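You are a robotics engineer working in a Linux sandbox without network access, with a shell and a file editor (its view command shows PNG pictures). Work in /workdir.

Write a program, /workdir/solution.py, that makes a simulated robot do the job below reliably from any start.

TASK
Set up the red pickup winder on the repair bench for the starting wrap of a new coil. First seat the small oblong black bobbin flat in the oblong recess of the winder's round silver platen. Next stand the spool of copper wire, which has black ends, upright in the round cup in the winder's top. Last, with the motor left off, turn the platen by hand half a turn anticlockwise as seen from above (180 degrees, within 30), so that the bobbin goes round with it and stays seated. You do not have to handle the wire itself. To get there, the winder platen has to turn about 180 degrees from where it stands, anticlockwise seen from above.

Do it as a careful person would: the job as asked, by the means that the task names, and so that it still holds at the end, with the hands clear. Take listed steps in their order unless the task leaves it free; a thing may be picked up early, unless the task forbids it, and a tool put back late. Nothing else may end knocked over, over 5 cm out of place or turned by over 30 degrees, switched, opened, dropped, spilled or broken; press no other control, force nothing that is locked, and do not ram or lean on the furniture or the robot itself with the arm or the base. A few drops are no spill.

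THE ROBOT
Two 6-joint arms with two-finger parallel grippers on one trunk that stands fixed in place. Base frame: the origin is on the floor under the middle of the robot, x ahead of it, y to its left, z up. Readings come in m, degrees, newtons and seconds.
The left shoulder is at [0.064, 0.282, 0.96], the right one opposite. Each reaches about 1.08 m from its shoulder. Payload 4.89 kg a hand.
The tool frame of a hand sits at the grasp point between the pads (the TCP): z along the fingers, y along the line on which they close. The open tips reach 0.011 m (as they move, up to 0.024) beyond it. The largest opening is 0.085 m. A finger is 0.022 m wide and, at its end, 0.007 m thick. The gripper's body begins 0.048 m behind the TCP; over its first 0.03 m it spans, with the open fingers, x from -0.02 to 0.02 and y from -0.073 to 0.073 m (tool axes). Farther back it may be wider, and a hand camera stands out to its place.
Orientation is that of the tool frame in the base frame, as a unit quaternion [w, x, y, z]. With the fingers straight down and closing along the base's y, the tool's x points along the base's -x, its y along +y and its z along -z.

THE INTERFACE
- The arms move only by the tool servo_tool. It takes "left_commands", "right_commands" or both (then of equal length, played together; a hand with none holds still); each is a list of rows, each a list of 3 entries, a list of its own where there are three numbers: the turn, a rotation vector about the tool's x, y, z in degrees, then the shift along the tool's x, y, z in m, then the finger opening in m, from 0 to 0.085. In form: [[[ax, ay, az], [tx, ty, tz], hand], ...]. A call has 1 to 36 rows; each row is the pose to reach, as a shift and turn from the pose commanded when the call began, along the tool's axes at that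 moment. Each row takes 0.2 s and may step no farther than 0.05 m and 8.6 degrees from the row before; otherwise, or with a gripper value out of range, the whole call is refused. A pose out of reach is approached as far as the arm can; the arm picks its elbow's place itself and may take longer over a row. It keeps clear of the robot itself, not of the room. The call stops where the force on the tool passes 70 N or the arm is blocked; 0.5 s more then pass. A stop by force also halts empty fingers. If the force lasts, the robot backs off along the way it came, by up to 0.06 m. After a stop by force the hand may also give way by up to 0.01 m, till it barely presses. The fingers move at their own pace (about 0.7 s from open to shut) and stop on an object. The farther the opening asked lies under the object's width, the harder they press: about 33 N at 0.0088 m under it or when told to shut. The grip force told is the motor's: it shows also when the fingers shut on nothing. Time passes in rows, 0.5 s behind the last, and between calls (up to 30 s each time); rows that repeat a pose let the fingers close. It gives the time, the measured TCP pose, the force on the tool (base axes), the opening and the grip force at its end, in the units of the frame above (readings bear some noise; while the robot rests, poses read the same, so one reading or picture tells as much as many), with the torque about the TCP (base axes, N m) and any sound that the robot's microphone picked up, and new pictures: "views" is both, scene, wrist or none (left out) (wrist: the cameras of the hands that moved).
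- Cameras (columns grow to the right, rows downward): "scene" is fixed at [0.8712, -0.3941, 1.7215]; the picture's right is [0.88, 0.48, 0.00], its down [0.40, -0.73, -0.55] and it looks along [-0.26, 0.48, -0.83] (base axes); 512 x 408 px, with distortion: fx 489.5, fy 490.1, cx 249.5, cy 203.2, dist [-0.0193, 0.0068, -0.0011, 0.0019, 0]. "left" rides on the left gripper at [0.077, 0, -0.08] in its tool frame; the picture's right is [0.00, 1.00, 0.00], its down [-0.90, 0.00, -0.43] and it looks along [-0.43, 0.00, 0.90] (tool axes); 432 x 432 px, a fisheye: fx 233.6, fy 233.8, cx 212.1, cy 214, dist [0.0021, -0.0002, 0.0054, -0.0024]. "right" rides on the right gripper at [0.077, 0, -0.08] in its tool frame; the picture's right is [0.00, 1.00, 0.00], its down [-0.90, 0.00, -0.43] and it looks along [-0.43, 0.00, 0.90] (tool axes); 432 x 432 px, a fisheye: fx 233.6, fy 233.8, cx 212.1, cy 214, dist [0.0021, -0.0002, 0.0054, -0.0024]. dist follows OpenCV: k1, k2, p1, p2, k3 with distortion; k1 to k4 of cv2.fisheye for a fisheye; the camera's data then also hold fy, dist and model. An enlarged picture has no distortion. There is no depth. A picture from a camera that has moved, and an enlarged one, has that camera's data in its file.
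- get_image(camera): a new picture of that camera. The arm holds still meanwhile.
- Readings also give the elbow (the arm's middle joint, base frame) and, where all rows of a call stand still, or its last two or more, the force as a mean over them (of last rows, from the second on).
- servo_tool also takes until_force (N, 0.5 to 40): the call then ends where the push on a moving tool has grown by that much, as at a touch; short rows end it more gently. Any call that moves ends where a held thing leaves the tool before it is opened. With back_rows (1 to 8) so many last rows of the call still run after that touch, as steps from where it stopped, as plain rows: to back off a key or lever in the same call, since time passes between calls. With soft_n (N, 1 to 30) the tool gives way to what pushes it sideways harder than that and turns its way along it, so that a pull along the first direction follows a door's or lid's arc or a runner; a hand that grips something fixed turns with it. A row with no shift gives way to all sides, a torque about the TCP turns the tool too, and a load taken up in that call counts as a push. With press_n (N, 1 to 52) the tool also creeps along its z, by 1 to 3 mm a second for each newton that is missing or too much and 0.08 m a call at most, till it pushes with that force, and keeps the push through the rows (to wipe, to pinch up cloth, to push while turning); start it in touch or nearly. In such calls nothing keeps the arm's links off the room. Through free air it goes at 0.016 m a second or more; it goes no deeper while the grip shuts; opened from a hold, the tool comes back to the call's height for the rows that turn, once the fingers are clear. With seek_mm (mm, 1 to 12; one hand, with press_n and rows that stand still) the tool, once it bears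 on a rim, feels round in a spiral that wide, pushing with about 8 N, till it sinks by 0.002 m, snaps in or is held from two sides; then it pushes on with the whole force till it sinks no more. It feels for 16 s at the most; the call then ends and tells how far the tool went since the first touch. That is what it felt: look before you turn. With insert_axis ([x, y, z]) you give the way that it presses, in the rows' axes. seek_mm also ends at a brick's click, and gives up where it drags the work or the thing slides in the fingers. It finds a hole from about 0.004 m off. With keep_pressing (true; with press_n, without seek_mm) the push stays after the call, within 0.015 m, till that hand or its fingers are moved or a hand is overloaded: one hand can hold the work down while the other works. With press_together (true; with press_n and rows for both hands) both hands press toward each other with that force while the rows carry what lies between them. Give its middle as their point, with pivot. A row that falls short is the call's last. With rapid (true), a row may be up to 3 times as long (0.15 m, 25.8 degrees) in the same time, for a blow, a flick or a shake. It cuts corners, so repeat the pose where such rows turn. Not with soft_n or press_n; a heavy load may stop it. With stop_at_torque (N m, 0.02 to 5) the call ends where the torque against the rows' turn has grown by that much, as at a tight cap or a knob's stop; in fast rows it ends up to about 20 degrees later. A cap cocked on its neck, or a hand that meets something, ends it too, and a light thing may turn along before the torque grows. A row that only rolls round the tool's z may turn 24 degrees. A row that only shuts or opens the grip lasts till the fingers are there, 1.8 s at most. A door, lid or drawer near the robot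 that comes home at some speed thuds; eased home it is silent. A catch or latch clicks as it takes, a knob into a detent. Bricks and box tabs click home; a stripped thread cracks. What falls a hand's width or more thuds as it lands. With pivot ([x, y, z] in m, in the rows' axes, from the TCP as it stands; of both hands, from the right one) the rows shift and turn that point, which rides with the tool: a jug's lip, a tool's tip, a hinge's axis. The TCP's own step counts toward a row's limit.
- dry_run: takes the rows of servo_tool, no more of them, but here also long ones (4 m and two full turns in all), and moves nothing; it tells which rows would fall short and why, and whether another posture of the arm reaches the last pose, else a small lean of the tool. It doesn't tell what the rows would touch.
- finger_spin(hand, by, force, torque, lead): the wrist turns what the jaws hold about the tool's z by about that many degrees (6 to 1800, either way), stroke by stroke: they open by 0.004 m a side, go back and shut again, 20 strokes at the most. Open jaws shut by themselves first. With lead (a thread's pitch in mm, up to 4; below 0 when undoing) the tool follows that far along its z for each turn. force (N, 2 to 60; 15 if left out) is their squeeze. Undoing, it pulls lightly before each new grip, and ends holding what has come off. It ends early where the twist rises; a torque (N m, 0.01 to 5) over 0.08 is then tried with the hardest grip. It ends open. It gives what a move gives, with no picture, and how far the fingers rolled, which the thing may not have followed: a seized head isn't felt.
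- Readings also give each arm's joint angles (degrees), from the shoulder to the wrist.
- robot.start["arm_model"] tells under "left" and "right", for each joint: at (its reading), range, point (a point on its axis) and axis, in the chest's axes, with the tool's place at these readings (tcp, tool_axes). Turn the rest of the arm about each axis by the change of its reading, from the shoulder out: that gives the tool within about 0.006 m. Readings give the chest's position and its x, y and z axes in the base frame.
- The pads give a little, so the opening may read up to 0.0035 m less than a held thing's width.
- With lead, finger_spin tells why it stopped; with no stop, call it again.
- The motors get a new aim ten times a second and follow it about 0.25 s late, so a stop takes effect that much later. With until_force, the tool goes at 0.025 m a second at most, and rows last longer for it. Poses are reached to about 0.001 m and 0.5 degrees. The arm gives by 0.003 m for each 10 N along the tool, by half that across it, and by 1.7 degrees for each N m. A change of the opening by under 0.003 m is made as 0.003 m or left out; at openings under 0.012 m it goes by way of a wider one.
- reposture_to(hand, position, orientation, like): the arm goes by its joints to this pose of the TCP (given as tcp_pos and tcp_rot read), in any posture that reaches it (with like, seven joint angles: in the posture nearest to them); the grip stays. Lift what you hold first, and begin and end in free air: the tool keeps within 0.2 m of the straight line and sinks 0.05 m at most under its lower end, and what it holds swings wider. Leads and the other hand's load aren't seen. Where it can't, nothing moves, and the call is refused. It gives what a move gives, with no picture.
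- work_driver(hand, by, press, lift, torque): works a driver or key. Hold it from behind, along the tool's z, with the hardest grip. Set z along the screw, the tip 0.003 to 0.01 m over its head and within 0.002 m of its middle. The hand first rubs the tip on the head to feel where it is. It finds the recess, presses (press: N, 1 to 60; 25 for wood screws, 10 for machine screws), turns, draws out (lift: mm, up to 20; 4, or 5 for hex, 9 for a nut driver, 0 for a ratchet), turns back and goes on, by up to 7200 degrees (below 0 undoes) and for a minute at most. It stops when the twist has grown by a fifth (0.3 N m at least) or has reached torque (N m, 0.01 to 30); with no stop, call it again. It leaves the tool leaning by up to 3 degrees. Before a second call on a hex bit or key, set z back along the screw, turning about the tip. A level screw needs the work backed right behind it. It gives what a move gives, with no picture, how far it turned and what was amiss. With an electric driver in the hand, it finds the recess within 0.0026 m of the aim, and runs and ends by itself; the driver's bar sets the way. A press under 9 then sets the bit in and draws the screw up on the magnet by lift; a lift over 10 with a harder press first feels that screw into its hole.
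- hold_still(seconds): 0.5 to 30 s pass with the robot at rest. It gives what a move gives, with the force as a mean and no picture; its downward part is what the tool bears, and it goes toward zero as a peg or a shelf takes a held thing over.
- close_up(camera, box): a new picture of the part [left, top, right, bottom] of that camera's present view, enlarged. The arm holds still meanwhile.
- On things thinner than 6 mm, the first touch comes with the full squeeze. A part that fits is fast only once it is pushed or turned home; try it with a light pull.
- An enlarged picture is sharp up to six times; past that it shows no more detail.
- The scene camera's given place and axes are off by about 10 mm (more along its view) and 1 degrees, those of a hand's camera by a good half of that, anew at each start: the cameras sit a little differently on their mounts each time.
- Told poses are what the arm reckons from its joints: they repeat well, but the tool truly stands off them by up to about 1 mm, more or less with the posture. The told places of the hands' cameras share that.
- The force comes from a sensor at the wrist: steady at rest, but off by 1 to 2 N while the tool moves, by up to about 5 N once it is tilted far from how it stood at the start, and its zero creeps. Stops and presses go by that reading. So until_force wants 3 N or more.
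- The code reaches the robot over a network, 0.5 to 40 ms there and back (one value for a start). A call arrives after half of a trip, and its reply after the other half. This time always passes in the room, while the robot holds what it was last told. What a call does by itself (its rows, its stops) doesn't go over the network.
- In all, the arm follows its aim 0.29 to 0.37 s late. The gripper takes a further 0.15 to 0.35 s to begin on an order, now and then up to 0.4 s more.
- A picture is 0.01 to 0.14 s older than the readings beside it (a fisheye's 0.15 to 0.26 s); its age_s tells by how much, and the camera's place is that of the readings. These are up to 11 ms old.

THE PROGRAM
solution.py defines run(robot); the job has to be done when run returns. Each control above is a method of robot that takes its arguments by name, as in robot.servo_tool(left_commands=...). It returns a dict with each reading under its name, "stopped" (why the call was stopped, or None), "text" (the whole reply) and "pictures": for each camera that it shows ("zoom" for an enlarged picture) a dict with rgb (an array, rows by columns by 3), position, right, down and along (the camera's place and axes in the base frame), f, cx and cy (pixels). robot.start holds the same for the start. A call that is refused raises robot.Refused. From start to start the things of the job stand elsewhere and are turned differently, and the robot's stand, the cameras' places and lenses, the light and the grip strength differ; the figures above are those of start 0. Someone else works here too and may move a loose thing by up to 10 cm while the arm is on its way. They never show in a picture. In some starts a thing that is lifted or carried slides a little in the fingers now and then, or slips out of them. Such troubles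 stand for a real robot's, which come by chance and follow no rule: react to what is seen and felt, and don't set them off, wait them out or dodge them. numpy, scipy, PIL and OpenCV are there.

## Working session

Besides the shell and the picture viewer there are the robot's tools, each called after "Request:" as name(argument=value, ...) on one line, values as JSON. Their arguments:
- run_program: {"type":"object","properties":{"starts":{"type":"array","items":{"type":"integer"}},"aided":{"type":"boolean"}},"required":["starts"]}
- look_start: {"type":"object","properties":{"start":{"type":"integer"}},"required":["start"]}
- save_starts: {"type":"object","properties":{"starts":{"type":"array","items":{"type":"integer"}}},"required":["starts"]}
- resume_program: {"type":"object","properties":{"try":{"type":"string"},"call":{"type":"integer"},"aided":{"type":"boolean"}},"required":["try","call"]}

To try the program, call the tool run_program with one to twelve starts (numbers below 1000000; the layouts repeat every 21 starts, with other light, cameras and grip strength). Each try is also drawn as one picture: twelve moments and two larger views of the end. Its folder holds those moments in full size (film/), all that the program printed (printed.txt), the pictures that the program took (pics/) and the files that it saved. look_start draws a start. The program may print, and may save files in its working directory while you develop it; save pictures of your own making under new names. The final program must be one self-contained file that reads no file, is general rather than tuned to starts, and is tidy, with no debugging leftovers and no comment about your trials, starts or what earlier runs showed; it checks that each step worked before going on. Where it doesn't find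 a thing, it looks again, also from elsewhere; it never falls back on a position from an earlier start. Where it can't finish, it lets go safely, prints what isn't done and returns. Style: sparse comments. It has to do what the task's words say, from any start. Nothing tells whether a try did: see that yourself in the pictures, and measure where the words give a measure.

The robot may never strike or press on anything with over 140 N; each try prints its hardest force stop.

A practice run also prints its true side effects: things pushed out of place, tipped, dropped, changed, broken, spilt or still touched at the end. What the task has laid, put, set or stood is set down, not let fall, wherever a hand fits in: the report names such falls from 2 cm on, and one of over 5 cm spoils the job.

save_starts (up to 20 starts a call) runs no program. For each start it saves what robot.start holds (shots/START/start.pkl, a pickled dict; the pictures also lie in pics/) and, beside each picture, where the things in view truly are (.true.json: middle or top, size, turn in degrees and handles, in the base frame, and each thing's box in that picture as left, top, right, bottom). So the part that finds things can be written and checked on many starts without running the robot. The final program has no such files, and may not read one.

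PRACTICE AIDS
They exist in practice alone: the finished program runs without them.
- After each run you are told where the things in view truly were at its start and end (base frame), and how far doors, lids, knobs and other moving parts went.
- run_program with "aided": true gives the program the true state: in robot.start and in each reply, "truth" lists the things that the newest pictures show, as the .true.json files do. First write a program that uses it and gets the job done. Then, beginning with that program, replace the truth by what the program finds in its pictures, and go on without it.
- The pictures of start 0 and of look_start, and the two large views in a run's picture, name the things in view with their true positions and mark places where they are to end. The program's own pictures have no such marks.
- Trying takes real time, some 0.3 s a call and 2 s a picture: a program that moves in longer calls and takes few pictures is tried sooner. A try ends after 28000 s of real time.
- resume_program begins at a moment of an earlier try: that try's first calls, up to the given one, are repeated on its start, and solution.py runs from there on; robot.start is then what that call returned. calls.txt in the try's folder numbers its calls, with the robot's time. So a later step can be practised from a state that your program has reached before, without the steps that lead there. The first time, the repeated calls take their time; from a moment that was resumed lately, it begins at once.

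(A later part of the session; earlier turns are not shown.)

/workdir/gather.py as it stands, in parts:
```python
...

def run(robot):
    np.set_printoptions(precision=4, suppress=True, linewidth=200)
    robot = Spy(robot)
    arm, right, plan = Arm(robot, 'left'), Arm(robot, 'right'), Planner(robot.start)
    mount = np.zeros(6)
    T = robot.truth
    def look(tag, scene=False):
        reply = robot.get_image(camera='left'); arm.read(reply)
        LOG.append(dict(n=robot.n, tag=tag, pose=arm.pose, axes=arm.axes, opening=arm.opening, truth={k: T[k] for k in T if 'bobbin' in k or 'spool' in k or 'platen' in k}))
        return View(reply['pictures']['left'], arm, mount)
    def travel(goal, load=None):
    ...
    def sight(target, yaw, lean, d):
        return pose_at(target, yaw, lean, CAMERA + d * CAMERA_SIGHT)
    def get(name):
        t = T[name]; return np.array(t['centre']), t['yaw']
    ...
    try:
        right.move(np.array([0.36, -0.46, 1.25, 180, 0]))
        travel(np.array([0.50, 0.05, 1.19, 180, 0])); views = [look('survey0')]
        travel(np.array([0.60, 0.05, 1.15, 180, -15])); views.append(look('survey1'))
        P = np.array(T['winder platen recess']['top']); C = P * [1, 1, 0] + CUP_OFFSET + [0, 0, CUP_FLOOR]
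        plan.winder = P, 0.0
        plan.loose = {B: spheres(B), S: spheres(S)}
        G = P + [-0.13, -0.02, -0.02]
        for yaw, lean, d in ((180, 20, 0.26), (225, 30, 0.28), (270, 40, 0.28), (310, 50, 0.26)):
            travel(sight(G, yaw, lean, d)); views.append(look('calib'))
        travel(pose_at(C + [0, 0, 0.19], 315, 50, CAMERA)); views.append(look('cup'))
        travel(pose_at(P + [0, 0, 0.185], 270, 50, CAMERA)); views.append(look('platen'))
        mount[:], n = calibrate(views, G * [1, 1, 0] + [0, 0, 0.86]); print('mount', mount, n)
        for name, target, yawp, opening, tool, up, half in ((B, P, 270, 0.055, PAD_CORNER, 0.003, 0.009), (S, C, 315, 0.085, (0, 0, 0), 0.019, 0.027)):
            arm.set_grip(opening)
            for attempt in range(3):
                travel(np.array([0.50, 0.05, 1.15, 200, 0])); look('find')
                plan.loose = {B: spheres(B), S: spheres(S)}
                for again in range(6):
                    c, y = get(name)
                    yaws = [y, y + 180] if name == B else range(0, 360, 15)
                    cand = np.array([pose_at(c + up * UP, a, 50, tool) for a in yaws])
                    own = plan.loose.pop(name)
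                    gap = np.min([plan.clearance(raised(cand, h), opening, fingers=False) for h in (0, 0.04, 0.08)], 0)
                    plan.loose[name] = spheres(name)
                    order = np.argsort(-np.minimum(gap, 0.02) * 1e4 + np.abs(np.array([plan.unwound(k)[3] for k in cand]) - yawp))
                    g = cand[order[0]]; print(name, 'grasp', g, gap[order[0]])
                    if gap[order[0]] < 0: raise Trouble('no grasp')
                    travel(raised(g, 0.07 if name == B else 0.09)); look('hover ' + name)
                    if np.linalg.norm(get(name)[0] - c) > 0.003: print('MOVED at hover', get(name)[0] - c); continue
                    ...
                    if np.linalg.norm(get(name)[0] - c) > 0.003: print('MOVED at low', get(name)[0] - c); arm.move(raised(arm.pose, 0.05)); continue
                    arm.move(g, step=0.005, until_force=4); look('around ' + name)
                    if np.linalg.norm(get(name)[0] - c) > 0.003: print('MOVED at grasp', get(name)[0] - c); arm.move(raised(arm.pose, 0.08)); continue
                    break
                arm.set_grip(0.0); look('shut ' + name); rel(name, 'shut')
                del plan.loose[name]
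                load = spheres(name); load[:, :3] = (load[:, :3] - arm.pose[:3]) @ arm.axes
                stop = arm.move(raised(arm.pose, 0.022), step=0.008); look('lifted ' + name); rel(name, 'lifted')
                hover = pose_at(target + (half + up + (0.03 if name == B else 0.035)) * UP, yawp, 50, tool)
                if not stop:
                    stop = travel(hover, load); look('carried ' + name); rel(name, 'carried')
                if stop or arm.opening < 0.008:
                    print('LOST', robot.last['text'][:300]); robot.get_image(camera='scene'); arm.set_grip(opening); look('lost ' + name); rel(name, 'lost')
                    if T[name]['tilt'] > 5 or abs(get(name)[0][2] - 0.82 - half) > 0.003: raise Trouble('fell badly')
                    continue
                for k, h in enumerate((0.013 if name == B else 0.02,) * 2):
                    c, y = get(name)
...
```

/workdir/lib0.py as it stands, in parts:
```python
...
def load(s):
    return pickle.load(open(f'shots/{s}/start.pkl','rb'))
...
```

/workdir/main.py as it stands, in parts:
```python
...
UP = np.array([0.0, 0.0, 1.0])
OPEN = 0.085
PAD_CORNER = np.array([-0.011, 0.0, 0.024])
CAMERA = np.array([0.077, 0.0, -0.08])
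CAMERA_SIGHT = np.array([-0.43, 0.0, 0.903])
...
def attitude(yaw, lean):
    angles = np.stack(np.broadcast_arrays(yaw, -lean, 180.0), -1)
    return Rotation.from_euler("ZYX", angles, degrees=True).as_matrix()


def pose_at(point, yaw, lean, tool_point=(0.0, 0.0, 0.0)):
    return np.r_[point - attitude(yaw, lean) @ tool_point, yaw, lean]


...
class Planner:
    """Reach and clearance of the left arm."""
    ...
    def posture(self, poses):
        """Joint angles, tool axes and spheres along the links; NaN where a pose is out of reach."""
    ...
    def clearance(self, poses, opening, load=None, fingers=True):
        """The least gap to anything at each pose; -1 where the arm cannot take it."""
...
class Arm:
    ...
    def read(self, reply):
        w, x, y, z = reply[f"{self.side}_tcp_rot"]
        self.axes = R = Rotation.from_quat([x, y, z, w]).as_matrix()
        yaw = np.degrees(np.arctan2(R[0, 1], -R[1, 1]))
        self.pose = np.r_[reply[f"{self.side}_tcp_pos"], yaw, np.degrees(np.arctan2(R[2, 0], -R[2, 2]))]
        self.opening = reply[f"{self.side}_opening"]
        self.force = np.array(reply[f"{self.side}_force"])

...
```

```bash
cd /workdir; cat > t_plan2.py <<'EOF'
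from main import *
from lib0 import load, truth
np.set_printoptions(precision=3,suppress=True,linewidth=200)
plan=Planner(load(0))
for P in ([0.95,0.075,0.893],[0.95,0.025,0.893],[0.95,0.125,0.893],[0.85,0.025,0.893]):
    P=np.array(P);plan.winder=P,0.0
    print(P)
    for lean in (40,45,50,55,60):
        ps=np.array([pose_at(P+[0,0,h],270,lean,PAD_CORNER) for h in (0.012,0.03,0.045,0.06)])
        print('  ',lean,plan.clearance(ps,0.02,fingers=False),plan.posture(ps)[0][:,2],(ps[:,:3]+attitude(270,lean)@CAMERA-P)[0])
    for yaw,lean in ((180,10),(180,-20),(225,10),(225,30),(270,30),(270,45),(310,50),(120,10),(90,20)):
        for back in np.arange(0,0.4,0.02):
            g=pose_at(P+[-0.13-back,-0.02,-0.02],yaw,lean,CAMERA+0.27*CAMERA_SIGHT)
            if plan.clearance(g[None],0.085)[0]>0.025: break
        print('     ',yaw,lean,round(back,2),g)
EOF
python3 t_plan2.py
```

```text
[0.95  0.075 0.893]
   40 [-1. -1. -1. -1.] [11.455  4.139    nan    nan] [ 0.    -0.001  0.148]
   45 [ 0.029  0.014 -1.    -1.   ] [17.934 14.71  10.922  3.716] [0.    0.011 0.148]
   50 [0.032 0.028 0.015 0.004] [22.196 19.933 17.559 14.517] [0.    0.023 0.146]
   55 [0.022 0.04  0.031 0.018] [25.344 23.618 21.855 19.716] [0.    0.035 0.144]
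   60 [0.012 0.03  0.045 0.036] [27.719 26.37  24.993 23.347] [0.    0.046 0.14 ]
      180 10 0.04 [  0.77    0.055   1.041 180.     10.   ]
      180 -20 0.0 [  0.727   0.055   1.014 180.    -20.   ]
      225 10 0.02 [  0.793   0.048   1.041 225.     10.   ]
      225 30 0.08 [  0.774   0.089   1.034 225.     30.   ]
      270 30 0.0 [  0.82    0.103   1.034 270.     30.   ]
      270 45 0.0 [  0.82    0.143   1.016 270.     45.   ]
      310 50 0.0 [  0.755   0.132   1.008 310.     50.   ]
      120 10 0.04 [  0.775   0.064   1.041 120.     10.   ]
      90 20 0.06 [ 0.76   0.036  1.04  90.    20.   ]
[0.95  0.025 0.893]
   40 [-1. -1. -1. -1.] [nan nan nan nan] [ 0.    -0.001  0.148]
   45 [-1. -1. -1. -1.] [2.229   nan   nan   nan] [0.    0.011 0.148]
   50 [ 0.032 -1.    -1.    -1.   ] [14.289 10.72   5.574    nan] [0.    0.023 0.146]
   55 [ 0.022  0.04   0.031 -1.   ] [19.511 17.406 15.12  12.066] [0.    0.035 0.144]
   60 [0.011 0.029 0.044 0.036] [23.079 21.623 20.088 18.185] [0.    0.046 0.14 ]
      180 10 0.06 [  0.75    0.005   1.041 180.     10.   ]
      180 -20 0.0 [  0.727   0.005   1.014 180.    -20.   ]
      225 10 0.04 [  0.773  -0.002   1.041 225.     10.   ]
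      225 30 0.08 [  0.774   0.039   1.034 225.     30.   ]
      270 30 0.0 [  0.82    0.053   1.034 270.     30.   ]
      270 45 0.0 [  0.82    0.093   1.016 270.     45.   ]
      310 50 0.0 [  0.755   0.082   1.008 310.     50.   ]
      120 10 0.06 [  0.755   0.014   1.041 120.     10.   ]
      90 20 0.1 [ 0.72  -0.014  1.04  90.    20.   ]
[0.95  0.125 0.893]
   40 [ 0.015  0.002 -1.    -1.   ] [19.623 16.314 12.56   6.408] [ 0.    -0.001  0.148]
   45 [ 0.029  0.014  0.002 -0.006] [23.26  20.749 18.138 14.8  ] [0.    0.011 0.148]
   50 [0.032 0.028 0.015 0.004] [26.033 24.011 21.969 19.498] [0.    0.023 0.146]
   55 [0.022 0.04  0.031 0.018] [28.147 26.48  24.81  22.828] [0.    0.035 0.144]
   60 [0.012 0.03  0.045 0.036] [29.676 28.286 26.89  25.243] [0.    0.046 0.14 ]
      180 10 0.02 [  0.79    0.105   1.041 180.     10.   ]
      180 -20 0.0 [  0.727   0.105   1.014 180.    -20.   ]
      225 10 0.0 [  0.813   0.098   1.041 225.     10.   ]
      225 30 0.06 [  0.794   0.139   1.034 225.     30.   ]
      270 30 0.0 [  0.82    0.153   1.034 270.     30.   ]
      270 45 0.0 [  0.82    0.193   1.016 270.     45.   ]
      310 50 0.0 [  0.755   0.182   1.008 310.     50.   ]
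      120 10 0.0 [  0.815   0.114   1.041 120.     10.   ]
      90 20 0.02 [ 0.8    0.086  1.04  90.    20.   ]
[0.85  0.025 0.893]
   40 [ 0.015  0.002 -0.006 -0.01 ] [54.091 52.901 51.787 50.555] [ 0.    -0.001  0.148]
   45 [ 0.029  0.014  0.002 -0.006] [56.41  55.365 54.38  53.285] [0.    0.011 0.148]
   50 [0.032 0.028 0.015 0.004] [58.436 57.532 56.67  55.706] [0.    0.023 0.146]
   55 [0.022 0.04  0.031 0.018] [60.177 59.413 58.672 57.834] [0.    0.035 0.144]
   60 [0.01  0.028 0.043 0.036] [61.639 61.014 60.392 59.677] [0.    0.046 0.14 ]
      180 10 0.0 [  0.71    0.005   1.041 180.     10.   ]
      180 -20 0.0 [  0.627   0.005   1.014 180.    -20.   ]
      225 10 0.0 [  0.713  -0.002   1.041 225.     10.   ]
      225 30 0.04 [  0.714   0.039   1.034 225.     30.   ]
      270 30 0.0 [  0.72    0.053   1.034 270.     30.   ]
      270 45 0.0 [  0.72    0.093   1.016 270.     45.   ]
      310 50 0.0 [  0.655   0.082   1.008 310.     50.   ]
      120 10 0.0 [  0.715   0.014   1.041 120.     10.   ]
      90 20 0.0 [ 0.72  -0.014  1.04  90.    20.   ]
```

```bash
cd /workdir; python3 - <<'EOF'
s=open('gather.py').read()
s=s.replace('''        return pose_at(target, yaw, lean, CAMERA + d * CAMERA_SIGHT)
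''','''        for back in np.arange(0, 0.3, 0.02):
            g = pose_at(target - [back, 0, 0], yaw, lean, CAMERA + d * CAMERA_SIGHT)
            if plan.clearance(g[None], OPEN)[0] > 0.03: return g
''')
s=s.replace("((180, 20, 0.26), (225, 30, 0.28), (270, 40, 0.28), (310, 50, 0.26))","((120, 10, 0.27), (180, 15, 0.27), (225, 25, 0.27), (270, 35, 0.27), (310, 50, 0.27))")
s=s.replace("pose_at(C + [0, 0, 0.19], 315, 50, CAMERA)","pose_at(C + [0, 0, 0.08], 315, 50)")
s=s.replace("pose_at(P + [0, 0, 0.185], 270, 50, CAMERA)","pose_at(P + [0, 0, 0.04], 270, 55, PAD_CORNER)")
s=s.replace("cand = np.array([pose_at(c + up * UP, a, 50, tool) for a in yaws])","lean = 55 if name == B else 50\n                    cand = np.array([pose_at(c + up * UP, a, lean, tool) for a in yaws])")
s=s.replace("* UP, yawp, 50, tool)","* UP, yawp, lean, tool)")
open('gather.py','w').write(s)
EOF
cat main.py gather.py > solution.py
```

```text
(no output)
```

Request:
run_program(starts=[1,2], aided=true)

```text
start 1: the program crashed; ended at 6 s after 3 calls; force stops 0; side effects: none; picture: runs/009_start1/film.png
truly, at the start (base frame, m): pickup bobbin middle [0.495, 0.109, 0.829], turned -105.0 degrees; winder platen recess top [0.95, 0.075, 0.893], turned -90.0 degrees; copper wire spool middle [0.711, -0.103, 0.847], turned -108.0 degrees; winder spool cup top [0.975, -0.075, 0.865], turned -90.0 degrees; winder platen middle [0.95, 0.075, 0.89], turned to -0.0 degrees (shut 0.0, open 360.0); cable tester test button middle [0.708, 0.282, 0.868], slid to -0.0 (shut 0.0, open 0.002); green patch cable middle [0.612, 0.289, 0.823]; rechargeable aa cell middle [0.721, 0.207, 0.848], turned -90.0 degrees; cable tester middle [0.73, 0.32, 0.842], turned -90.0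 degrees; rechargeable aa cell middle [0.721, 0.171, 0.848], turned -90.0 degrees; yellow patch cable second jack middle [0.59, 0.16, 0.827], turned -1.0 degrees; yellow patch cable first jack middle [0.635, 0.16, 0.827], turned -1.0 degrees; green patch cable second jack middle [0.59, 0.41, 0.827], turned -179.0 degrees; green patch cable first jack middle [0.635, 0.41, 0.827], turned -1.0 degrees; alkaline aa cell middle [0.721, 0.135, 0.848], turned -90.0 degrees; el eighty-four valve middle [0.769, 0.178, 0.86], turned -90.0 degrees
truly, at the end (base frame, m): pickup bobbin middle [0.495, 0.109, 0.829], turned -105.0 degrees; winder platen recess top [0.95, 0.075, 0.893], turned -90.0 degrees; copper wire spool middle [0.711, -0.103, 0.847], turned -108.0 degrees; winder spool cup top [0.975, -0.075, 0.865], turned -90.0 degrees; winder platen middle [0.95, 0.075, 0.89], turned to -0.0 degrees (shut 0.0, open 360.0); yellow patch cable middle [0.612, 0.038, 0.823]; yellow patch cable second jack middle [0.59, 0.16, 0.827], turned -1.0 degrees; yellow patch cable first jack middle [0.635, 0.16, 0.827], turned -1.0 degrees; nine volt battery middle [0.721, 0.063, 0.846], turned -90.0 degrees; nine volt battery middle [0.721, 0.099, 0.846], turned -90.0 degrees; alkaline aa cell middle [0.721, 0.135, 0.848], turned -90.0 degrees; rechargeable aa cell middle [0.721, 0.171, 0.848], turned -90.0 degrees; rechargeable aa cell middle [0.721, 0.207, 0.848], turned -90.0 degrees; six v six valve middle [0.769, 0.149, 0.865], turned -90.0 degrees; two hundred twenty microfarad capacitor middle [0.769, 0.091, 0.837], turned -90.0 degrees; wah inductor middle [0.769, 0.062, 0.835], turned -90.0 degrees
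truly, parts that move: winder platen turns from 0 (shut) to 360 (open) degrees: -0 at the start, -0 to -0 on the way, -0 at the end; cable tester test button slides from 0 (shut) to 2 (open) mm: -0 at the start, -0 to -0 on the way, -0 at the end
Traceback (most recent call last):
  File "solution.py", line 503, in run
    travel(np.array([0.50, 0.05, 1.19, 180, 0])); views = [look('survey0')]
                                                           ~~~~^^^^^^^^^^^
  File "solution.py", line 480, in look
    reply = robot.get_image(camera='left'); arm.read(reply)
                                            ~~~~~~~~^^^^^^^
  File "solution.py", line 224, in read
    w, x, y, z = reply[f"{self.side}_tcp_rot"]
                 ~~~~~^^^^^^^^^^^^^^^^^^^^^^^^
KeyError: 'left_tcp_rot'

start 2: the program crashed; ended at 6 s after 3 calls; force stops 0; side effects: none; picture: runs/009_start2/film.png
truly, at the start (base frame, m): pickup bobbin middle [0.433, 0.155, 0.829], turned -172.0 degrees; winder platen recess top [0.9, 0.025, 0.893], turned -90.0 degrees; copper wire spool middle [0.288, -0.194, 0.847], turned 98.0 degrees; winder spool cup top [0.925, -0.125, 0.865], turned -90.0 degrees; winder platen middle [0.9, 0.025, 0.89], turned to -0.0 degrees (shut 0.0, open 360.0); component tester clamp lever middle [0.705, 0.385, 0.88], turned to 0.0 degrees (shut 0.0, open 70.0); cable tester test button middle [0.658, 0.232, 0.868], slid to -0.0 (shut 0.0, open 0.002); component tester test button middle [0.622, 0.41, 0.851], slid to -0.0 (shut 0.0, open 0.002); cable tester middle [0.68, 0.27, 0.842], turned -90.0 degrees; green patch cable first jack middle [0.585, 0.36, 0.827], turned -1.0 degrees; valve tester type knob middle [0.845, 0.31, 0.898],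 turned to 0.0 degrees (shut 0.0, open 270.0); component tester middle [0.66, 0.41, 0.834], turned -90.0 degrees; valve tester power switch middle [0.845, 0.38, 0.895], turned to -7.0 degrees (shut -7.0, open 7.0); green patch cable second jack middle [0.54, 0.36, 0.827], turned -179.0 degrees; rechargeable aa cell middle [0.671, 0.157, 0.848], turned -90.0 degrees; green patch cable middle [0.562, 0.239, 0.823]
truly, at the end (base frame, m): pickup bobbin middle [0.433, 0.155, 0.829], turned -172.0 degrees; winder platen recess top [0.9, 0.025, 0.893], turned -90.0 degrees; copper wire spool middle [0.288, -0.194, 0.847], turned 98.0 degrees; winder spool cup top [0.925, -0.125, 0.865], turned -90.0 degrees; winder platen middle [0.9, 0.025, 0.89], turned to -0.0 degrees (shut 0.0, open 360.0); yellow patch cable second jack middle [0.54, 0.11, 0.827], turned -1.0 degrees; yellow patch cable first jack middle [0.585, 0.11, 0.827], turned -1.0 degrees; yellow patch cable middle [0.562, -0.012, 0.823]; alkaline aa cell middle [0.671, 0.085, 0.848], turned -90.0 degrees; nine volt battery middle [0.671, 0.049, 0.846], turned -90.0 degrees; nine volt battery middle [0.671, 0.013, 0.846], turned -90.0 degrees; rechargeable aa cell middle [0.671, 0.121, 0.848], turned -90.0 degrees; rechargeable aa cell middle [0.671, 0.157, 0.848], turned -90.0 degrees; six v six valve middle [0.719, 0.099, 0.865], turned -90.0 degrees; cable tester test button middle [0.658, 0.232, 0.868], slid to -0.0 (shut 0.0, open 0.002); el eighty-four valve middle [0.719, 0.128, 0.86], turned -90.0 degrees
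truly, parts that move: winder platen turns from 0 (shut) to 360 (open) degrees: -0 at the start, -0 to -0 on the way, -0 at the end; component tester clamp lever turns from 0 (shut) to 70 (open) degrees: 0 at the start, 0 to 0 on the way, 0 at the end; cable tester test button slides from 0 (shut) to 2 (open) mm: -0 at the start, -0 to -0 on the way, -0 at the end; component tester test button slides from 0 (shut) to 2 (open) mm: -0 at the start, -0 to -0 on the way, -0 at the end; valve tester type knob turns from 0 (shut) to 270 (open) degrees: 0 at the start, 0 to 0 on the way, 0 at the end; valve tester power switch turns from -7 (shut) to 7 (open) degrees: -7 at the start, -7 to -7 on the way, -7 at the end
Traceback (most recent call last):
  File "solution.py", line 503, in run
    travel(np.array([0.50, 0.05, 1.19, 180, 0])); views = [look('survey0')]
                                                           ~~~~^^^^^^^^^^^
  File "solution.py", line 480, in look
    reply = robot.get_image(camera='left'); arm.read(reply)
                                            ~~~~~~~~^^^^^^^
  File "solution.py", line 224, in read
    w, x, y, z = reply[f"{self.side}_tcp_rot"]
                 ~~~~~^^^^^^^^^^^^^^^^^^^^^^^^
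KeyError: 'left_tcp_rot'
```

```bash
cd /workdir; sed -i "s/reply = robot.get_image(camera='left'); arm.read(reply)/reply = robot.get_image(camera='left')/" gather.py; cat main.py gather.py > solution.py
```

```text
(no output)
```

Request:
run_program(starts=[1,2], aided=true)

```text
start 1: the program ran to its end; ended at 160 s after 88 calls; force stops 0; side effects: none; picture: runs/010_start1/film.png
truly, at the start (base frame, m): pickup bobbin middle [0.495, 0.109, 0.829], turned -105.0 degrees; winder platen recess top [0.95, 0.075, 0.893], turned -90.0 degrees; copper wire spool middle [0.711, -0.103, 0.847], turned -108.0 degrees; winder spool cup top [0.975, -0.075, 0.865], turned -90.0 degrees; winder platen middle [0.95, 0.075, 0.89], turned to -0.0 degrees (shut 0.0, open 360.0); cable tester test button middle [0.708, 0.282, 0.868], slid to -0.0 (shut 0.0, open 0.002); green patch cable middle [0.612, 0.289, 0.823]; rechargeable aa cell middle [0.721, 0.207, 0.848], turned -90.0 degrees; cable tester middle [0.73, 0.32, 0.842], turned -90.0 degrees; rechargeable aa cell middle [0.721, 0.171, 0.848], turned -90.0 degrees; yellow patch cable second jack middle [0.59, 0.16, 0.827], turned -1.0 degrees; yellow patch cable first jack middle [0.635, 0.16, 0.827], turned -1.0 degrees; green patch cable second jack middle [0.59, 0.41, 0.827], turned -179.0 degrees; green patch cable first jack middle [0.635, 0.41, 0.827], turned -1.0 degrees; alkaline aa cell middle [0.721, 0.135, 0.848], turned -90.0 degrees; el eighty-four valve middle [0.769, 0.178, 0.86], turned -90.0 degrees
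truly, at the end (base frame, m): pickup bobbin middle [0.949, 0.074, 0.902], turned 88.0 degrees; winder platen recess top [0.95, 0.075, 0.893], turned 89.0 degrees; copper wire spool middle [0.975, -0.075, 0.892], turned -107.0 degrees; winder spool cup top [0.975, -0.075, 0.865], turned -90.0 degrees; winder platen middle [0.95, 0.075, 0.89], turned to 178.7 degrees (shut 0.0, open 360.0); yellow patch cable second jack middle [0.59, 0.16, 0.827], turned -1.0 degrees; cable tester test button middle [0.708, 0.282, 0.868], slid to -0.0 (shut 0.0, open 0.002); yellow patch cable first jack middle [0.635, 0.16, 0.827], turned -1.0 degrees; green patch cable middle [0.612, 0.289, 0.823]; rechargeable aa cell middle [0.721, 0.207, 0.848], turned -90.0 degrees; rechargeable aa cell middle [0.721, 0.171, 0.848], turned -90.0 degrees; alkaline aa cell middle [0.721, 0.135, 0.848], turned -90.0 degrees; nine volt battery middle [0.721, 0.099, 0.846], turned -90.0 degrees; six v six valve middle [0.769, 0.149, 0.865], turned -90.0 degrees; yellow patch cable middle [0.612, 0.038, 0.823]; el eighty-four valve middle [0.769, 0.178, 0.86], turned -90.0 degrees
truly, parts that move: winder platen turns from 0 (shut) to 360 (open) degrees: -0 at the start, -0.1 to 178.8 on the way, 178.7 at the end; cable tester test button slides from 0 (shut) to 2 (open) mm: -0 at the start, -0 to -0 on the way, -0 at the end; pickup winder reset button slides from 0 (shut) to 2 (open) mm: -0 at the start, -0 to -0 on the way, -0 at the end; pickup winder speed knob turns from 0 (shut) to 270 (open) degrees: 0 at the start, 0 to 0 on the way, 0 at the end; pickup winder run switch turns from -7 (shut) to 7 (open) degrees: -7 at the start, -7 to -7 on the way, -7 at the end; valve tester test button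 slides from 0 (shut) to 2 (open) mm: -0 at the start, -0 to -0 on the way, -0 at the end
mount [ 0.0034  0.0024  0.0069 -0.0026  0.004   0.0025] 742
pickup bobbin grasp [   0.4985    0.1219    0.8548 -105.       55.    ] 0.023277052188589095
    shut pickup bobbin rel [ 12.8   0.5 -25.4] dyaw 0.1 tilt 0 open 0.0161 c [0.496 0.109 0.829]
    lifted pickup bobbin rel [ 13.    0.2 -24.9] dyaw 0.1 tilt 1 open 0.0161 c [0.496 0.109 0.852]
    carried pickup bobbin rel [ 13.1   0.2 -24.8] dyaw 0.9 tilt 0 open 0.0161 c [0.95  0.077 0.934]
    over pickup bobbin rel [ 13.4   0.1 -24.5] dyaw 0.8 tilt 0 open 0.0161 c [0.949 0.074 0.915]
    over pickup bobbin rel [ 13.6   0.5 -24.5] dyaw 0.8 tilt 0 open 0.0161 c [0.95  0.075 0.915]
  [39] stop: stopped in row 17 (left hand): the force on the tool changed by as much as was asked; the commanded pose now l
    down pickup bobbin rel [ 12.7   0.8 -24.9] dyaw 0.8 tilt 0 open 0.0161 c [0.951 0.076 0.902]
    placed pickup bobbin rel [ 12.7   0.6 -74.6] dyaw 0.9 tilt 0 open 0.0851 c [0.951 0.076 0.902]
copper wire spool grasp [  0.711  -0.103   0.866 315.     50.   ] 0.04076093097110736
    shut copper wire spool rel [ -0.1   0.  -19.1] dyaw -62.1 tilt 0 open 0.0528 c [ 0.711 -0.103  0.847]
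    lifted copper wire spool rel [  0.5   0.6 -18.8] dyaw -62.1 tilt 0 open 0.0528 c [ 0.712 -0.103  0.869]
    carried copper wire spool rel [  0.5   0.6 -19.2] dyaw -62.1 tilt 0 open 0.0528 c [ 0.975 -0.074  0.926]
    over copper wire spool rel [  0.2   0.6 -19.3] dyaw -62.1 tilt 0 open 0.0528 c [ 0.975 -0.075  0.912]
    over copper wire spool rel [  0.2   0.6 -19.3] dyaw -62.1 tilt 0 open 0.0528 c [ 0.975 -0.075  0.912]
  [64] stop: stopped in row 25 (left hand): the force on the tool changed by as much as was asked; the commanded pose now l
    down copper wire spool rel [  0.3   0.7 -18.9] dyaw -62.1 tilt 0 open 0.0528 c [ 0.975 -0.075  0.892]
    placed copper wire spool rel [  0.4   0.8 -68.6] dyaw -62.1 tilt 0 open 0.0851 c [ 0.975 -0.075  0.892]
  [73] stop: stopped in row 14 (left hand): the force on the tool changed by as much as was asked; the commanded pose now l
touch -0.0030689898627972436
platen 86.7
  [82] stop: stopped in row 14 (left hand): the force on the tool changed by as much as was asked; the commanded pose now l
touch -0.0034689898627973106
platen 178.7

start 2: the program ran to its end; ended at 168 s after 88 calls; force stops 0; side effects: none; picture: runs/010_start2/film.png
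truly, at the start (base frame, m): pickup bobbin middle [0.433, 0.155, 0.829], turned -172.0 degrees; winder platen recess top [0.9, 0.025, 0.893], turned -90.0 degrees; copper wire spool middle [0.288, -0.194, 0.847], turned 98.0 degrees; winder spool cup top [0.925, -0.125, 0.865], turned -90.0 degrees; winder platen middle [0.9, 0.025, 0.89], turned to -0.0 degrees (shut 0.0, open 360.0); component tester clamp lever middle [0.705, 0.385, 0.88], turned to 0.0 degrees (shut 0.0, open 70.0); cable tester test button middle [0.658, 0.232, 0.868], slid to -0.0 (shut 0.0, open 0.002); component tester test button middle [0.622, 0.41, 0.851], slid to -0.0 (shut 0.0, open 0.002); cable tester middle [0.68, 0.27, 0.842], turned -90.0 degrees; green patch cable first jack middle [0.585, 0.36, 0.827], turned -1.0 degrees; valve tester type knob middle [0.845, 0.31, 0.898], turned to 0.0 degrees (shut 0.0, open 270.0); component tester middle [0.66, 0.41, 0.834], turned -90.0 degrees; valve tester power switch middle [0.845, 0.38, 0.895], turned to -7.0 degrees (shut -7.0, open 7.0); green patch cable second jack middle [0.54, 0.36, 0.827], turned -179.0 degrees; rechargeable aa cell middle [0.671, 0.157, 0.848], turned -90.0 degrees; green patch cable middle [0.562, 0.239, 0.823]
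truly, at the end (base frame, m): pickup bobbin middle [0.9, 0.024, 0.902], turned 89.0 degrees; winder platen recess top [0.9, 0.025, 0.893], turned 89.0 degrees; copper wire spool middle [0.925, -0.125, 0.892], turned 128.0 degrees; winder spool cup top [0.925, -0.125, 0.865], turned -90.0 degrees; winder platen middle [0.9, 0.025, 0.89], turned to 179.0 degrees (shut 0.0, open 360.0); cable tester test button middle [0.658, 0.232, 0.868], slid to -0.0 (shut 0.0, open 0.002); green patch cable middle [0.562, 0.239, 0.823]; rechargeable aa cell middle [0.671, 0.157, 0.848], turned -90.0 degrees; rechargeable aa cell middle [0.671, 0.121, 0.848], turned -90.0 degrees; yellow patch cable second jack middle [0.54, 0.11, 0.827], turned -1.0 degrees; yellow patch cable first jack middle [0.585, 0.11, 0.827], turned -1.0 degrees; cable tester middle [0.68, 0.27, 0.842], turned -90.0 degrees; alkaline aa cell middle [0.671, 0.085, 0.848], turned -90.0 degrees; el eighty-four valve middle [0.719, 0.128, 0.86], turned -90.0 degrees; twelve ax seven valve middle [0.719, 0.157, 0.85], turned -90.0 degrees; six v six valve middle [0.719, 0.099, 0.865], turned -90.0 degrees
truly, parts that move: winder platen turns from 0 (shut) to 360 (open) degrees: -0 at the start, -0 to 179.2 on the way, 179 at the end; component tester clamp lever turns from 0 (shut) to 70 (open) degrees: 0 at the start, 0 to 0 on the way, 0 at the end; cable tester test button slides from 0 (shut) to 2 (open) mm: -0 at the start, -0 to -0 on the way, -0 at the end; component tester test button slides from 0 (shut) to 2 (open) mm: -0 at the start, -0 to -0 on the way, -0 at the end; valve tester type knob turns from 0 (shut) to 270 (open) degrees: 0 at the start, 0 to 0 on the way, 0 at the end; valve tester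 power switch turns from -7 (shut) to 7 (open) degrees: -7 at the start, -7 to -7 on the way, -7 at the end; pickup winder reset button slides from 0 (shut) to 2 (open) mm: -0 at the start, -0 to -0 on the way, -0 at the end; pickup winder speed knob turns from 0 (shut) to 270 (open) degrees: 0 at the start, 0 to 0 on the way, 0 at the end
mount [ 0.0063 -0.0007 -0.     -0.0008  0.0063  0.0077] 627
pickup bobbin grasp [   0.4462    0.1569    0.8548 -172.       55.    ] 0.011684242677823059
    shut pickup bobbin rel [ 13.3   0.5 -26. ] dyaw -0.4 tilt 0 open 0.016 c [0.433 0.155 0.829]
    lifted pickup bobbin rel [ 13.2   0.3 -25.9] dyaw -0.4 tilt 0 open 0.016 c [0.433 0.155 0.851]
    carried pickup bobbin rel [ 12.6   0.1 -25.6] dyaw -0.9 tilt 0 open 0.016 c [0.9   0.025 0.932]
    over pickup bobbin rel [ 13.6  -0.1 -26.2] dyaw -0.8 tilt 0 open 0.016 c [0.9   0.024 0.915]
    over pickup bobbin rel [ 13.6  -0.1 -26.2] dyaw -0.8 tilt 0 open 0.016 c [0.9   0.024 0.915]
  [39] stop: stopped in row 17 (left hand): the force on the tool changed by as much as was asked; the commanded pose now l
    down pickup bobbin rel [ 13.5  -0.3 -26.3] dyaw -0.9 tilt 0 open 0.016 c [0.9   0.025 0.902]
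    placed pickup bobbin rel [ 13.7  -0.1 -76.7] dyaw -0.9 tilt 0 open 0.0851 c [0.9   0.025 0.902]
copper wire spool grasp [  0.288  -0.194   0.866 285.     50.   ] 0.03325224014006871
    shut copper wire spool rel [ -0.2   0.1 -19.1] dyaw -6.8 tilt 0 open 0.0531 c [ 0.288 -0.194  0.847]
    lifted copper wire spool rel [ -0.7   0.1 -18.7] dyaw -6.8 tilt 0 open 0.0531 c [ 0.288 -0.194  0.869]
    carried copper wire spool rel [ -0.4   0.1 -19.2] dyaw -7.0 tilt 0 open 0.0531 c [ 0.925 -0.124  0.928]
    over copper wire spool rel [ -0.8  -0.2 -19. ] dyaw -7.0 tilt 0 open 0.0531 c [ 0.925 -0.125  0.912]
    over copper wire spool rel [  0.6  -0.3 -18.9] dyaw -6.8 tilt 0 open 0.0531 c [ 0.925 -0.126  0.912]
  [64] stop: stopped in row 25 (left hand): the force on the tool changed by as much as was asked; the commanded pose now l
    down copper wire spool rel [ -0.2  -0.1 -19.2] dyaw -6.9 tilt 0 open 0.0531 c [ 0.925 -0.125  0.892]
    placed copper wire spool rel [ -0.6   0.1 -69.1] dyaw -6.9 tilt 0 open 0.0851 c [ 0.925 -0.125  0.892]
  [73] stop: stopped in row 14 (left hand): the force on the tool changed by as much as was asked; the commanded pose now l
touch -0.0018689898627972648
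platen 87.3
  [82] stop: stopped in row 13 (left hand): the force on the tool changed by as much as was asked; the commanded pose now l
touch -0.0018689898627972648
platen 179.0
```

```bash
cd /workdir; python3 - <<'EOF'
s=open('gather.py').read()
s=s.replace("def run(robot):\n","def run(robot):\n    import sys; sys.stdout = open('out.txt', 'w', buffering=1)\n")
open('gather.py','w').write(s)
EOF
cat main.py gather.py > solution.py; ls runs/010_start1
```

```text
calls.txt
film
film.png
log.pkl
pics
printed.txt
solution.py
```

Request:
run_program(starts=[3,4,5,6,7,8,9,10,11,12,13,14], aided=true)

```text
start 3: the program ran to its end; ended at 161 s after 88 calls; force stops 0; side effects: none; picture: runs/011_start3/film.png
truly, at the start (base frame, m): pickup bobbin middle [0.328, -0.094, 0.829], turned 45.0 degrees; winder platen recess top [0.85, 0.075, 0.893], turned -90.0 degrees; copper wire spool middle [0.617, -0.073, 0.847], turned -59.0 degrees; winder spool cup top [0.875, -0.075, 0.865], turned -90.0 degrees; winder platen middle [0.85, 0.075, 0.89], turned to -0.0 degrees (shut 0.0, open 360.0); cable tester test button middle [0.608, 0.282, 0.868], slid to -0.0 (shut 0.0, open 0.002); rechargeable aa cell middle [0.621, 0.207, 0.848], turned -90.0 degrees; cable tester middle [0.63, 0.32, 0.842], turned -90.0 degrees; rechargeable aa cell middle [0.621, 0.171, 0.848], turned -90.0 degrees; el eighty-four valve middle [0.669, 0.178, 0.86], turned -90.0 degrees; twelve ax seven valve middle [0.669, 0.207, 0.85], turned -90.0 degrees; green patch cable middle [0.512, 0.289, 0.823]; six v six valve middle [0.669, 0.149, 0.865], turned -90.0 degrees; alkaline aa cell middle [0.621, 0.135, 0.848], turned -90.0 degrees; component tester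 clamp lever middle [0.655, 0.435, 0.88], turned to 0.0 degrees (shut 0.0, open 70.0); yellow patch cable first jack middle [0.535, 0.16, 0.827], turned -1.0 degrees
truly, at the end (base frame, m): pickup bobbin middle [0.85, 0.074, 0.902], turned -91.0 degrees; winder platen recess top [0.85, 0.075, 0.893], turned 89.0 degrees; copper wire spool middle [0.875, -0.076, 0.892], turned -59.0 degrees; winder spool cup top [0.875, -0.075, 0.865], turned -90.0 degrees; winder platen middle [0.85, 0.075, 0.89], turned to 179.1 degrees (shut 0.0, open 360.0); cable tester test button middle [0.608, 0.282, 0.868], slid to -0.0 (shut 0.0, open 0.002); rechargeable aa cell middle [0.621, 0.207, 0.848], turned -90.0 degrees; rechargeable aa cell middle [0.621, 0.171, 0.848], turned -90.0 degrees; alkaline aa cell middle [0.621, 0.135, 0.848], turned -90.0 degrees; six v six valve middle [0.669, 0.149, 0.865], turned -90.0 degrees; el eighty-four valve middle [0.669, 0.178, 0.86], turned -90.0 degrees; yellow patch cable first jack middle [0.535, 0.16, 0.827], turned -1.0 degrees; twelve ax seven valve middle [0.669, 0.207, 0.85], turned -90.0 degrees; nine volt battery middle [0.621, 0.099, 0.846], turned -90.0 degrees; yellow patch cable second jack middle [0.49, 0.16, 0.827], turned -1.0 degrees; green patch cable middle [0.512, 0.289, 0.823]
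truly, parts that move: winder platen turns from 0 (shut) to 360 (open) degrees: -0 at the start, -0.2 to 179.1 on the way, 179.1 at the end; cable tester test button slides from 0 (shut) to 2 (open) mm: -0 at the start, -0 to -0 on the way, -0 at the end; component tester clamp lever turns from 0 (shut) to 70 (open) degrees: 0 at the start, 0 to 0 on the way, 0 at the end; pickup winder reset button slides from 0 (shut) to 2 (open) mm: -0 at the start, -0 to -0 on the way, -0 at the end; pickup winder speed knob turns from 0 (shut) to 270 (open) degrees: 0 at the start, 0 to 0 on the way, 0 at the end; pickup winder run switch turns from -7 (shut) to 7 (open) degrees: -7 at the start, -7 to -7 on the way, -7 at the end; valve tester test button slides from 0 (shut) to 2 (open) mm: -0 at the start, -0 to -0 on the way, -0 at the end

start 4: the program ran to its end; ended at 205 s after 106 calls; force stops 0; side effects: none; picture: runs/011_start4/film.png
truly, at the start (base frame, m): pickup bobbin middle [0.349, 0.094, 0.829], turned 115.0 degrees; winder platen recess top [0.9, 0.075, 0.893], turned -90.0 degrees; copper wire spool middle [0.712, -0.046, 0.847], turned -4.0 degrees; winder spool cup top [0.925, -0.075, 0.865], turned -90.0 degrees; winder platen middle [0.9, 0.075, 0.89], turned to -0.0 degrees (shut 0.0, open 360.0); cable tester test button middle [0.658, 0.282, 0.868], slid to -0.0 (shut 0.0, open 0.002); green patch cable middle [0.562, 0.289, 0.823]; yellow patch cable second jack middle [0.54, 0.16, 0.827], turned -1.0 degrees; green patch cable second jack middle [0.54, 0.41, 0.827], turned -179.0 degrees; rechargeable aa cell middle [0.671, 0.207, 0.848], turned -90.0 degrees; yellow patch cable first jack middle [0.585, 0.16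, 0.827], turned -1.0 degrees; green patch cable first jack middle [0.585, 0.41, 0.827], turned 0.0 degrees; cable tester middle [0.68, 0.32, 0.842], turned -90.0 degrees; rechargeable aa cell middle [0.671, 0.171, 0.848], turned -90.0 degrees; component tester test button middle [0.622, 0.46, 0.851], slid to -0.0 (shut 0.0, open 0.002); component tester clamp lever middle [0.705, 0.435, 0.88], turned to 0.0 degrees (shut 0.0, open 70.0)
truly, at the end (base frame, m): pickup bobbin middle [0.9, 0.075, 0.902], turned 90.0 degrees; winder platen recess top [0.9, 0.075, 0.893], turned 90.0 degrees; copper wire spool middle [0.924, -0.075, 0.892], turned -125.0 degrees; winder spool cup top [0.925, -0.075, 0.865], turned -90.0 degrees; winder platen middle [0.9, 0.075, 0.89], turned to 180.3 degrees (shut 0.0, open 360.0); cable tester test button middle [0.658, 0.282, 0.868], slid to -0.0 (shut 0.0, open 0.002); rechargeable aa cell middle [0.671, 0.207, 0.848], turned -90.0 degrees; yellow patch cable second jack middle [0.54, 0.16, 0.827], turned -1.0 degrees; rechargeable aa cell middle [0.671, 0.171, 0.848], turned -90.0 degrees; yellow patch cable first jack middle [0.585, 0.16, 0.827], turned -1.0 degrees; alkaline aa cell middle [0.671, 0.135, 0.848], turned -90.0 degrees; green patch cable middle [0.562, 0.289, 0.823]; six v six valve middle [0.719, 0.149, 0.865], turned -90.0 degrees; el eighty-four valve middle [0.719, 0.178, 0.86], turned -90.0 degrees; nine volt battery middle [0.671, 0.099, 0.846], turned -90.0 degrees; twelve ax seven valve middle [0.719, 0.207, 0.85], turned -90.0 degrees
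truly, parts that move: winder platen turns from 0 (shut) to 360 (open) degrees: -0 at the start, -0 to 180.4 on the way, 180.3 at the end; cable tester test button slides from 0 (shut) to 2 (open) mm: -0 at the start, -0 to -0 on the way, -0 at the end; component tester test button slides from 0 (shut) to 2 (open) mm: -0 at the start, -0 to -0 on the way, -0 at the end; component tester clamp lever turns from 0 (shut) to 70 (open) degrees: 0 at the start, 0 to 0 on the way, 0 at the end; pickup winder reset button slides from 0 (shut) to 2 (open) mm: -0 at the start, -0 to -0 on the way, -0 at the end; pickup winder speed knob turns from 0 (shut) to 270 (open) degrees: 0 at the start, 0 to 0 on the way, 0 at the end; pickup winder run switch turns from -7 (shut) to 7 (open) degrees: -7 at the start, -7 to -7 on the way, -7 at the end; valve tester test button slides from 0 (shut) to 2 (open) mm: -0 at the start, -0 to -0 on the way, -0 at the end

start 5: the program ran to its end; ended at 165 s after 88 calls; force stops 0; side effects: none; picture: runs/011_start5/film.png
truly, at the start (base frame, m): pickup bobbin middle [0.371, 0.27, 0.829], turned -162.0 degrees; winder platen recess top [0.9, 0.125, 0.893], turned -90.0 degrees; copper wire spool middle [0.448, -0.06, 0.847], turned -68.0 degrees; winder spool cup top [0.925, -0.025, 0.865], turned -90.0 degrees; winder platen middle [0.9, 0.125, 0.89], turned to -0.0 degrees (shut 0.0, open 360.0); cable tester test button middle [0.658, 0.332, 0.868], slid to -0.0 (shut 0.0, open 0.002); rechargeable aa cell middle [0.671, 0.257, 0.848], turned -90.0 degrees; green patch cable middle [0.562, 0.339, 0.823]; rechargeable aa cell middle [0.671, 0.221, 0.848], turned -90.0 degrees; yellow patch cable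 second jack middle [0.54, 0.21, 0.827], turned -1.0 degrees; yellow patch cable first jack middle [0.585, 0.21, 0.827], turned -1.0 degrees; alkaline aa cell middle [0.671, 0.185, 0.848], turned -90.0 degrees; cable tester middle [0.68, 0.37, 0.842], turned -90.0 degrees; el eighty-four valve middle [0.719, 0.228, 0.86], turned -90.0 degrees; six v six valve middle [0.719, 0.199, 0.865], turned -90.0 degrees; twelve ax seven valve middle [0.719, 0.257, 0.85], turned -90.0 degrees
truly, at the end (base frame, m): pickup bobbin middle [0.9, 0.124, 0.902], turned 88.0 degrees; winder platen recess top [0.9, 0.125, 0.893], turned 88.0 degrees; copper wire spool middle [0.925, -0.025, 0.892], turned -53.0 degrees; winder spool cup top [0.925, -0.025, 0.865], turned -90.0 degrees; winder platen middle [0.9, 0.125, 0.89], turned to 177.9 degrees (shut 0.0, open 360.0); yellow patch cable second jack middle [0.54, 0.21, 0.827], turned -1.0 degrees; yellow patch cable first jack middle [0.585, 0.21, 0.827], turned -1.0 degrees; alkaline aa cell middle [0.671, 0.185, 0.848], turned -90.0 degrees; rechargeable aa cell middle [0.671, 0.221, 0.848], turned -90.0 degrees; rechargeable aa cell middle [0.671, 0.257, 0.848], turned -90.0 degrees; cable tester test button middle [0.658, 0.332, 0.868], slid to -0.0 (shut 0.0, open 0.002); nine volt battery middle [0.671, 0.149, 0.846], turned -90.0 degrees; six v six valve middle [0.719, 0.199, 0.865], turned -90.0 degrees; nine volt battery middle [0.671, 0.113, 0.846], turned -90.0 degrees; el eighty-four valve middle [0.719, 0.228, 0.86], turned -90.0 degrees; yellow patch cable middle [0.562, 0.088, 0.823]
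truly, parts that move: winder platen turns from 0 (shut) to 360 (open) degrees: -0 at the start, -0 to 178 on the way, 177.9 at the end; cable tester test button slides from 0 (shut) to 2 (open) mm: -0 at the start, -0 to -0 on the way, -0 at the end; pickup winder reset button slides from 0 (shut) to 2 (open) mm: -0 at the start, -0 to -0 on the way, -0 at the end; pickup winder speed knob turns from 0 (shut) to 270 (open) degrees: 0 at the start, 0 to 0 on the way, 0 at the end; pickup winder run switch turns from -7 (shut) to 7 (open) degrees: -7 at the start, -7 to -7 on the way, -7 at the end; valve tester test button slides from 0 (shut) to 2 (open) mm: -0 at the start, -0 to -0 on the way, -0 at the end

start 6: the program ran to its end; ended at 39 s after 22 calls; force stops 0; side effects: none; picture: runs/011_start6/film.png
truly, at the start (base frame, m): pickup bobbin middle [0.579, -0.061, 0.829], turned 108.0 degrees; winder platen recess top [0.85, 0.075, 0.893], turned -90.0 degrees; copper wire spool middle [0.504, -0.158, 0.847], turned -156.0 degrees; winder spool cup top [0.875, -0.075, 0.865], turned -90.0 degrees; winder platen middle [0.85, 0.075, 0.89], turned to -0.0 degrees (shut 0.0, open 360.0); alkaline aa cell middle [0.621, 0.135, 0.848], turned -90.0 degrees; rechargeable aa cell middle [0.621, 0.171, 0.848], turned -90.0 degrees; six v six valve middle [0.669, 0.149, 0.865], turned -90.0 degrees; nine volt battery middle [0.621, 0.099, 0.846], turned -90.0 degrees; rechargeable aa cell middle [0.621, 0.207, 0.848], turned -90.0 degrees; cable tester test button middle [0.608, 0.282, 0.868], slid to -0.0 (shut 0.0, open 0.002); el eighty-four valve middle [0.669, 0.178, 0.86], turned -90.0 degrees; yellow patch cable first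 jack middle [0.535, 0.16, 0.827], turned -1.0 degrees; nine volt battery middle [0.621, 0.063, 0.846], turned -90.0 degrees; yellow patch cable second jack middle [0.49, 0.16, 0.827], turned -1.0 degrees; twelve ax seven valve middle [0.669, 0.207, 0.85], turned -90.0 degrees
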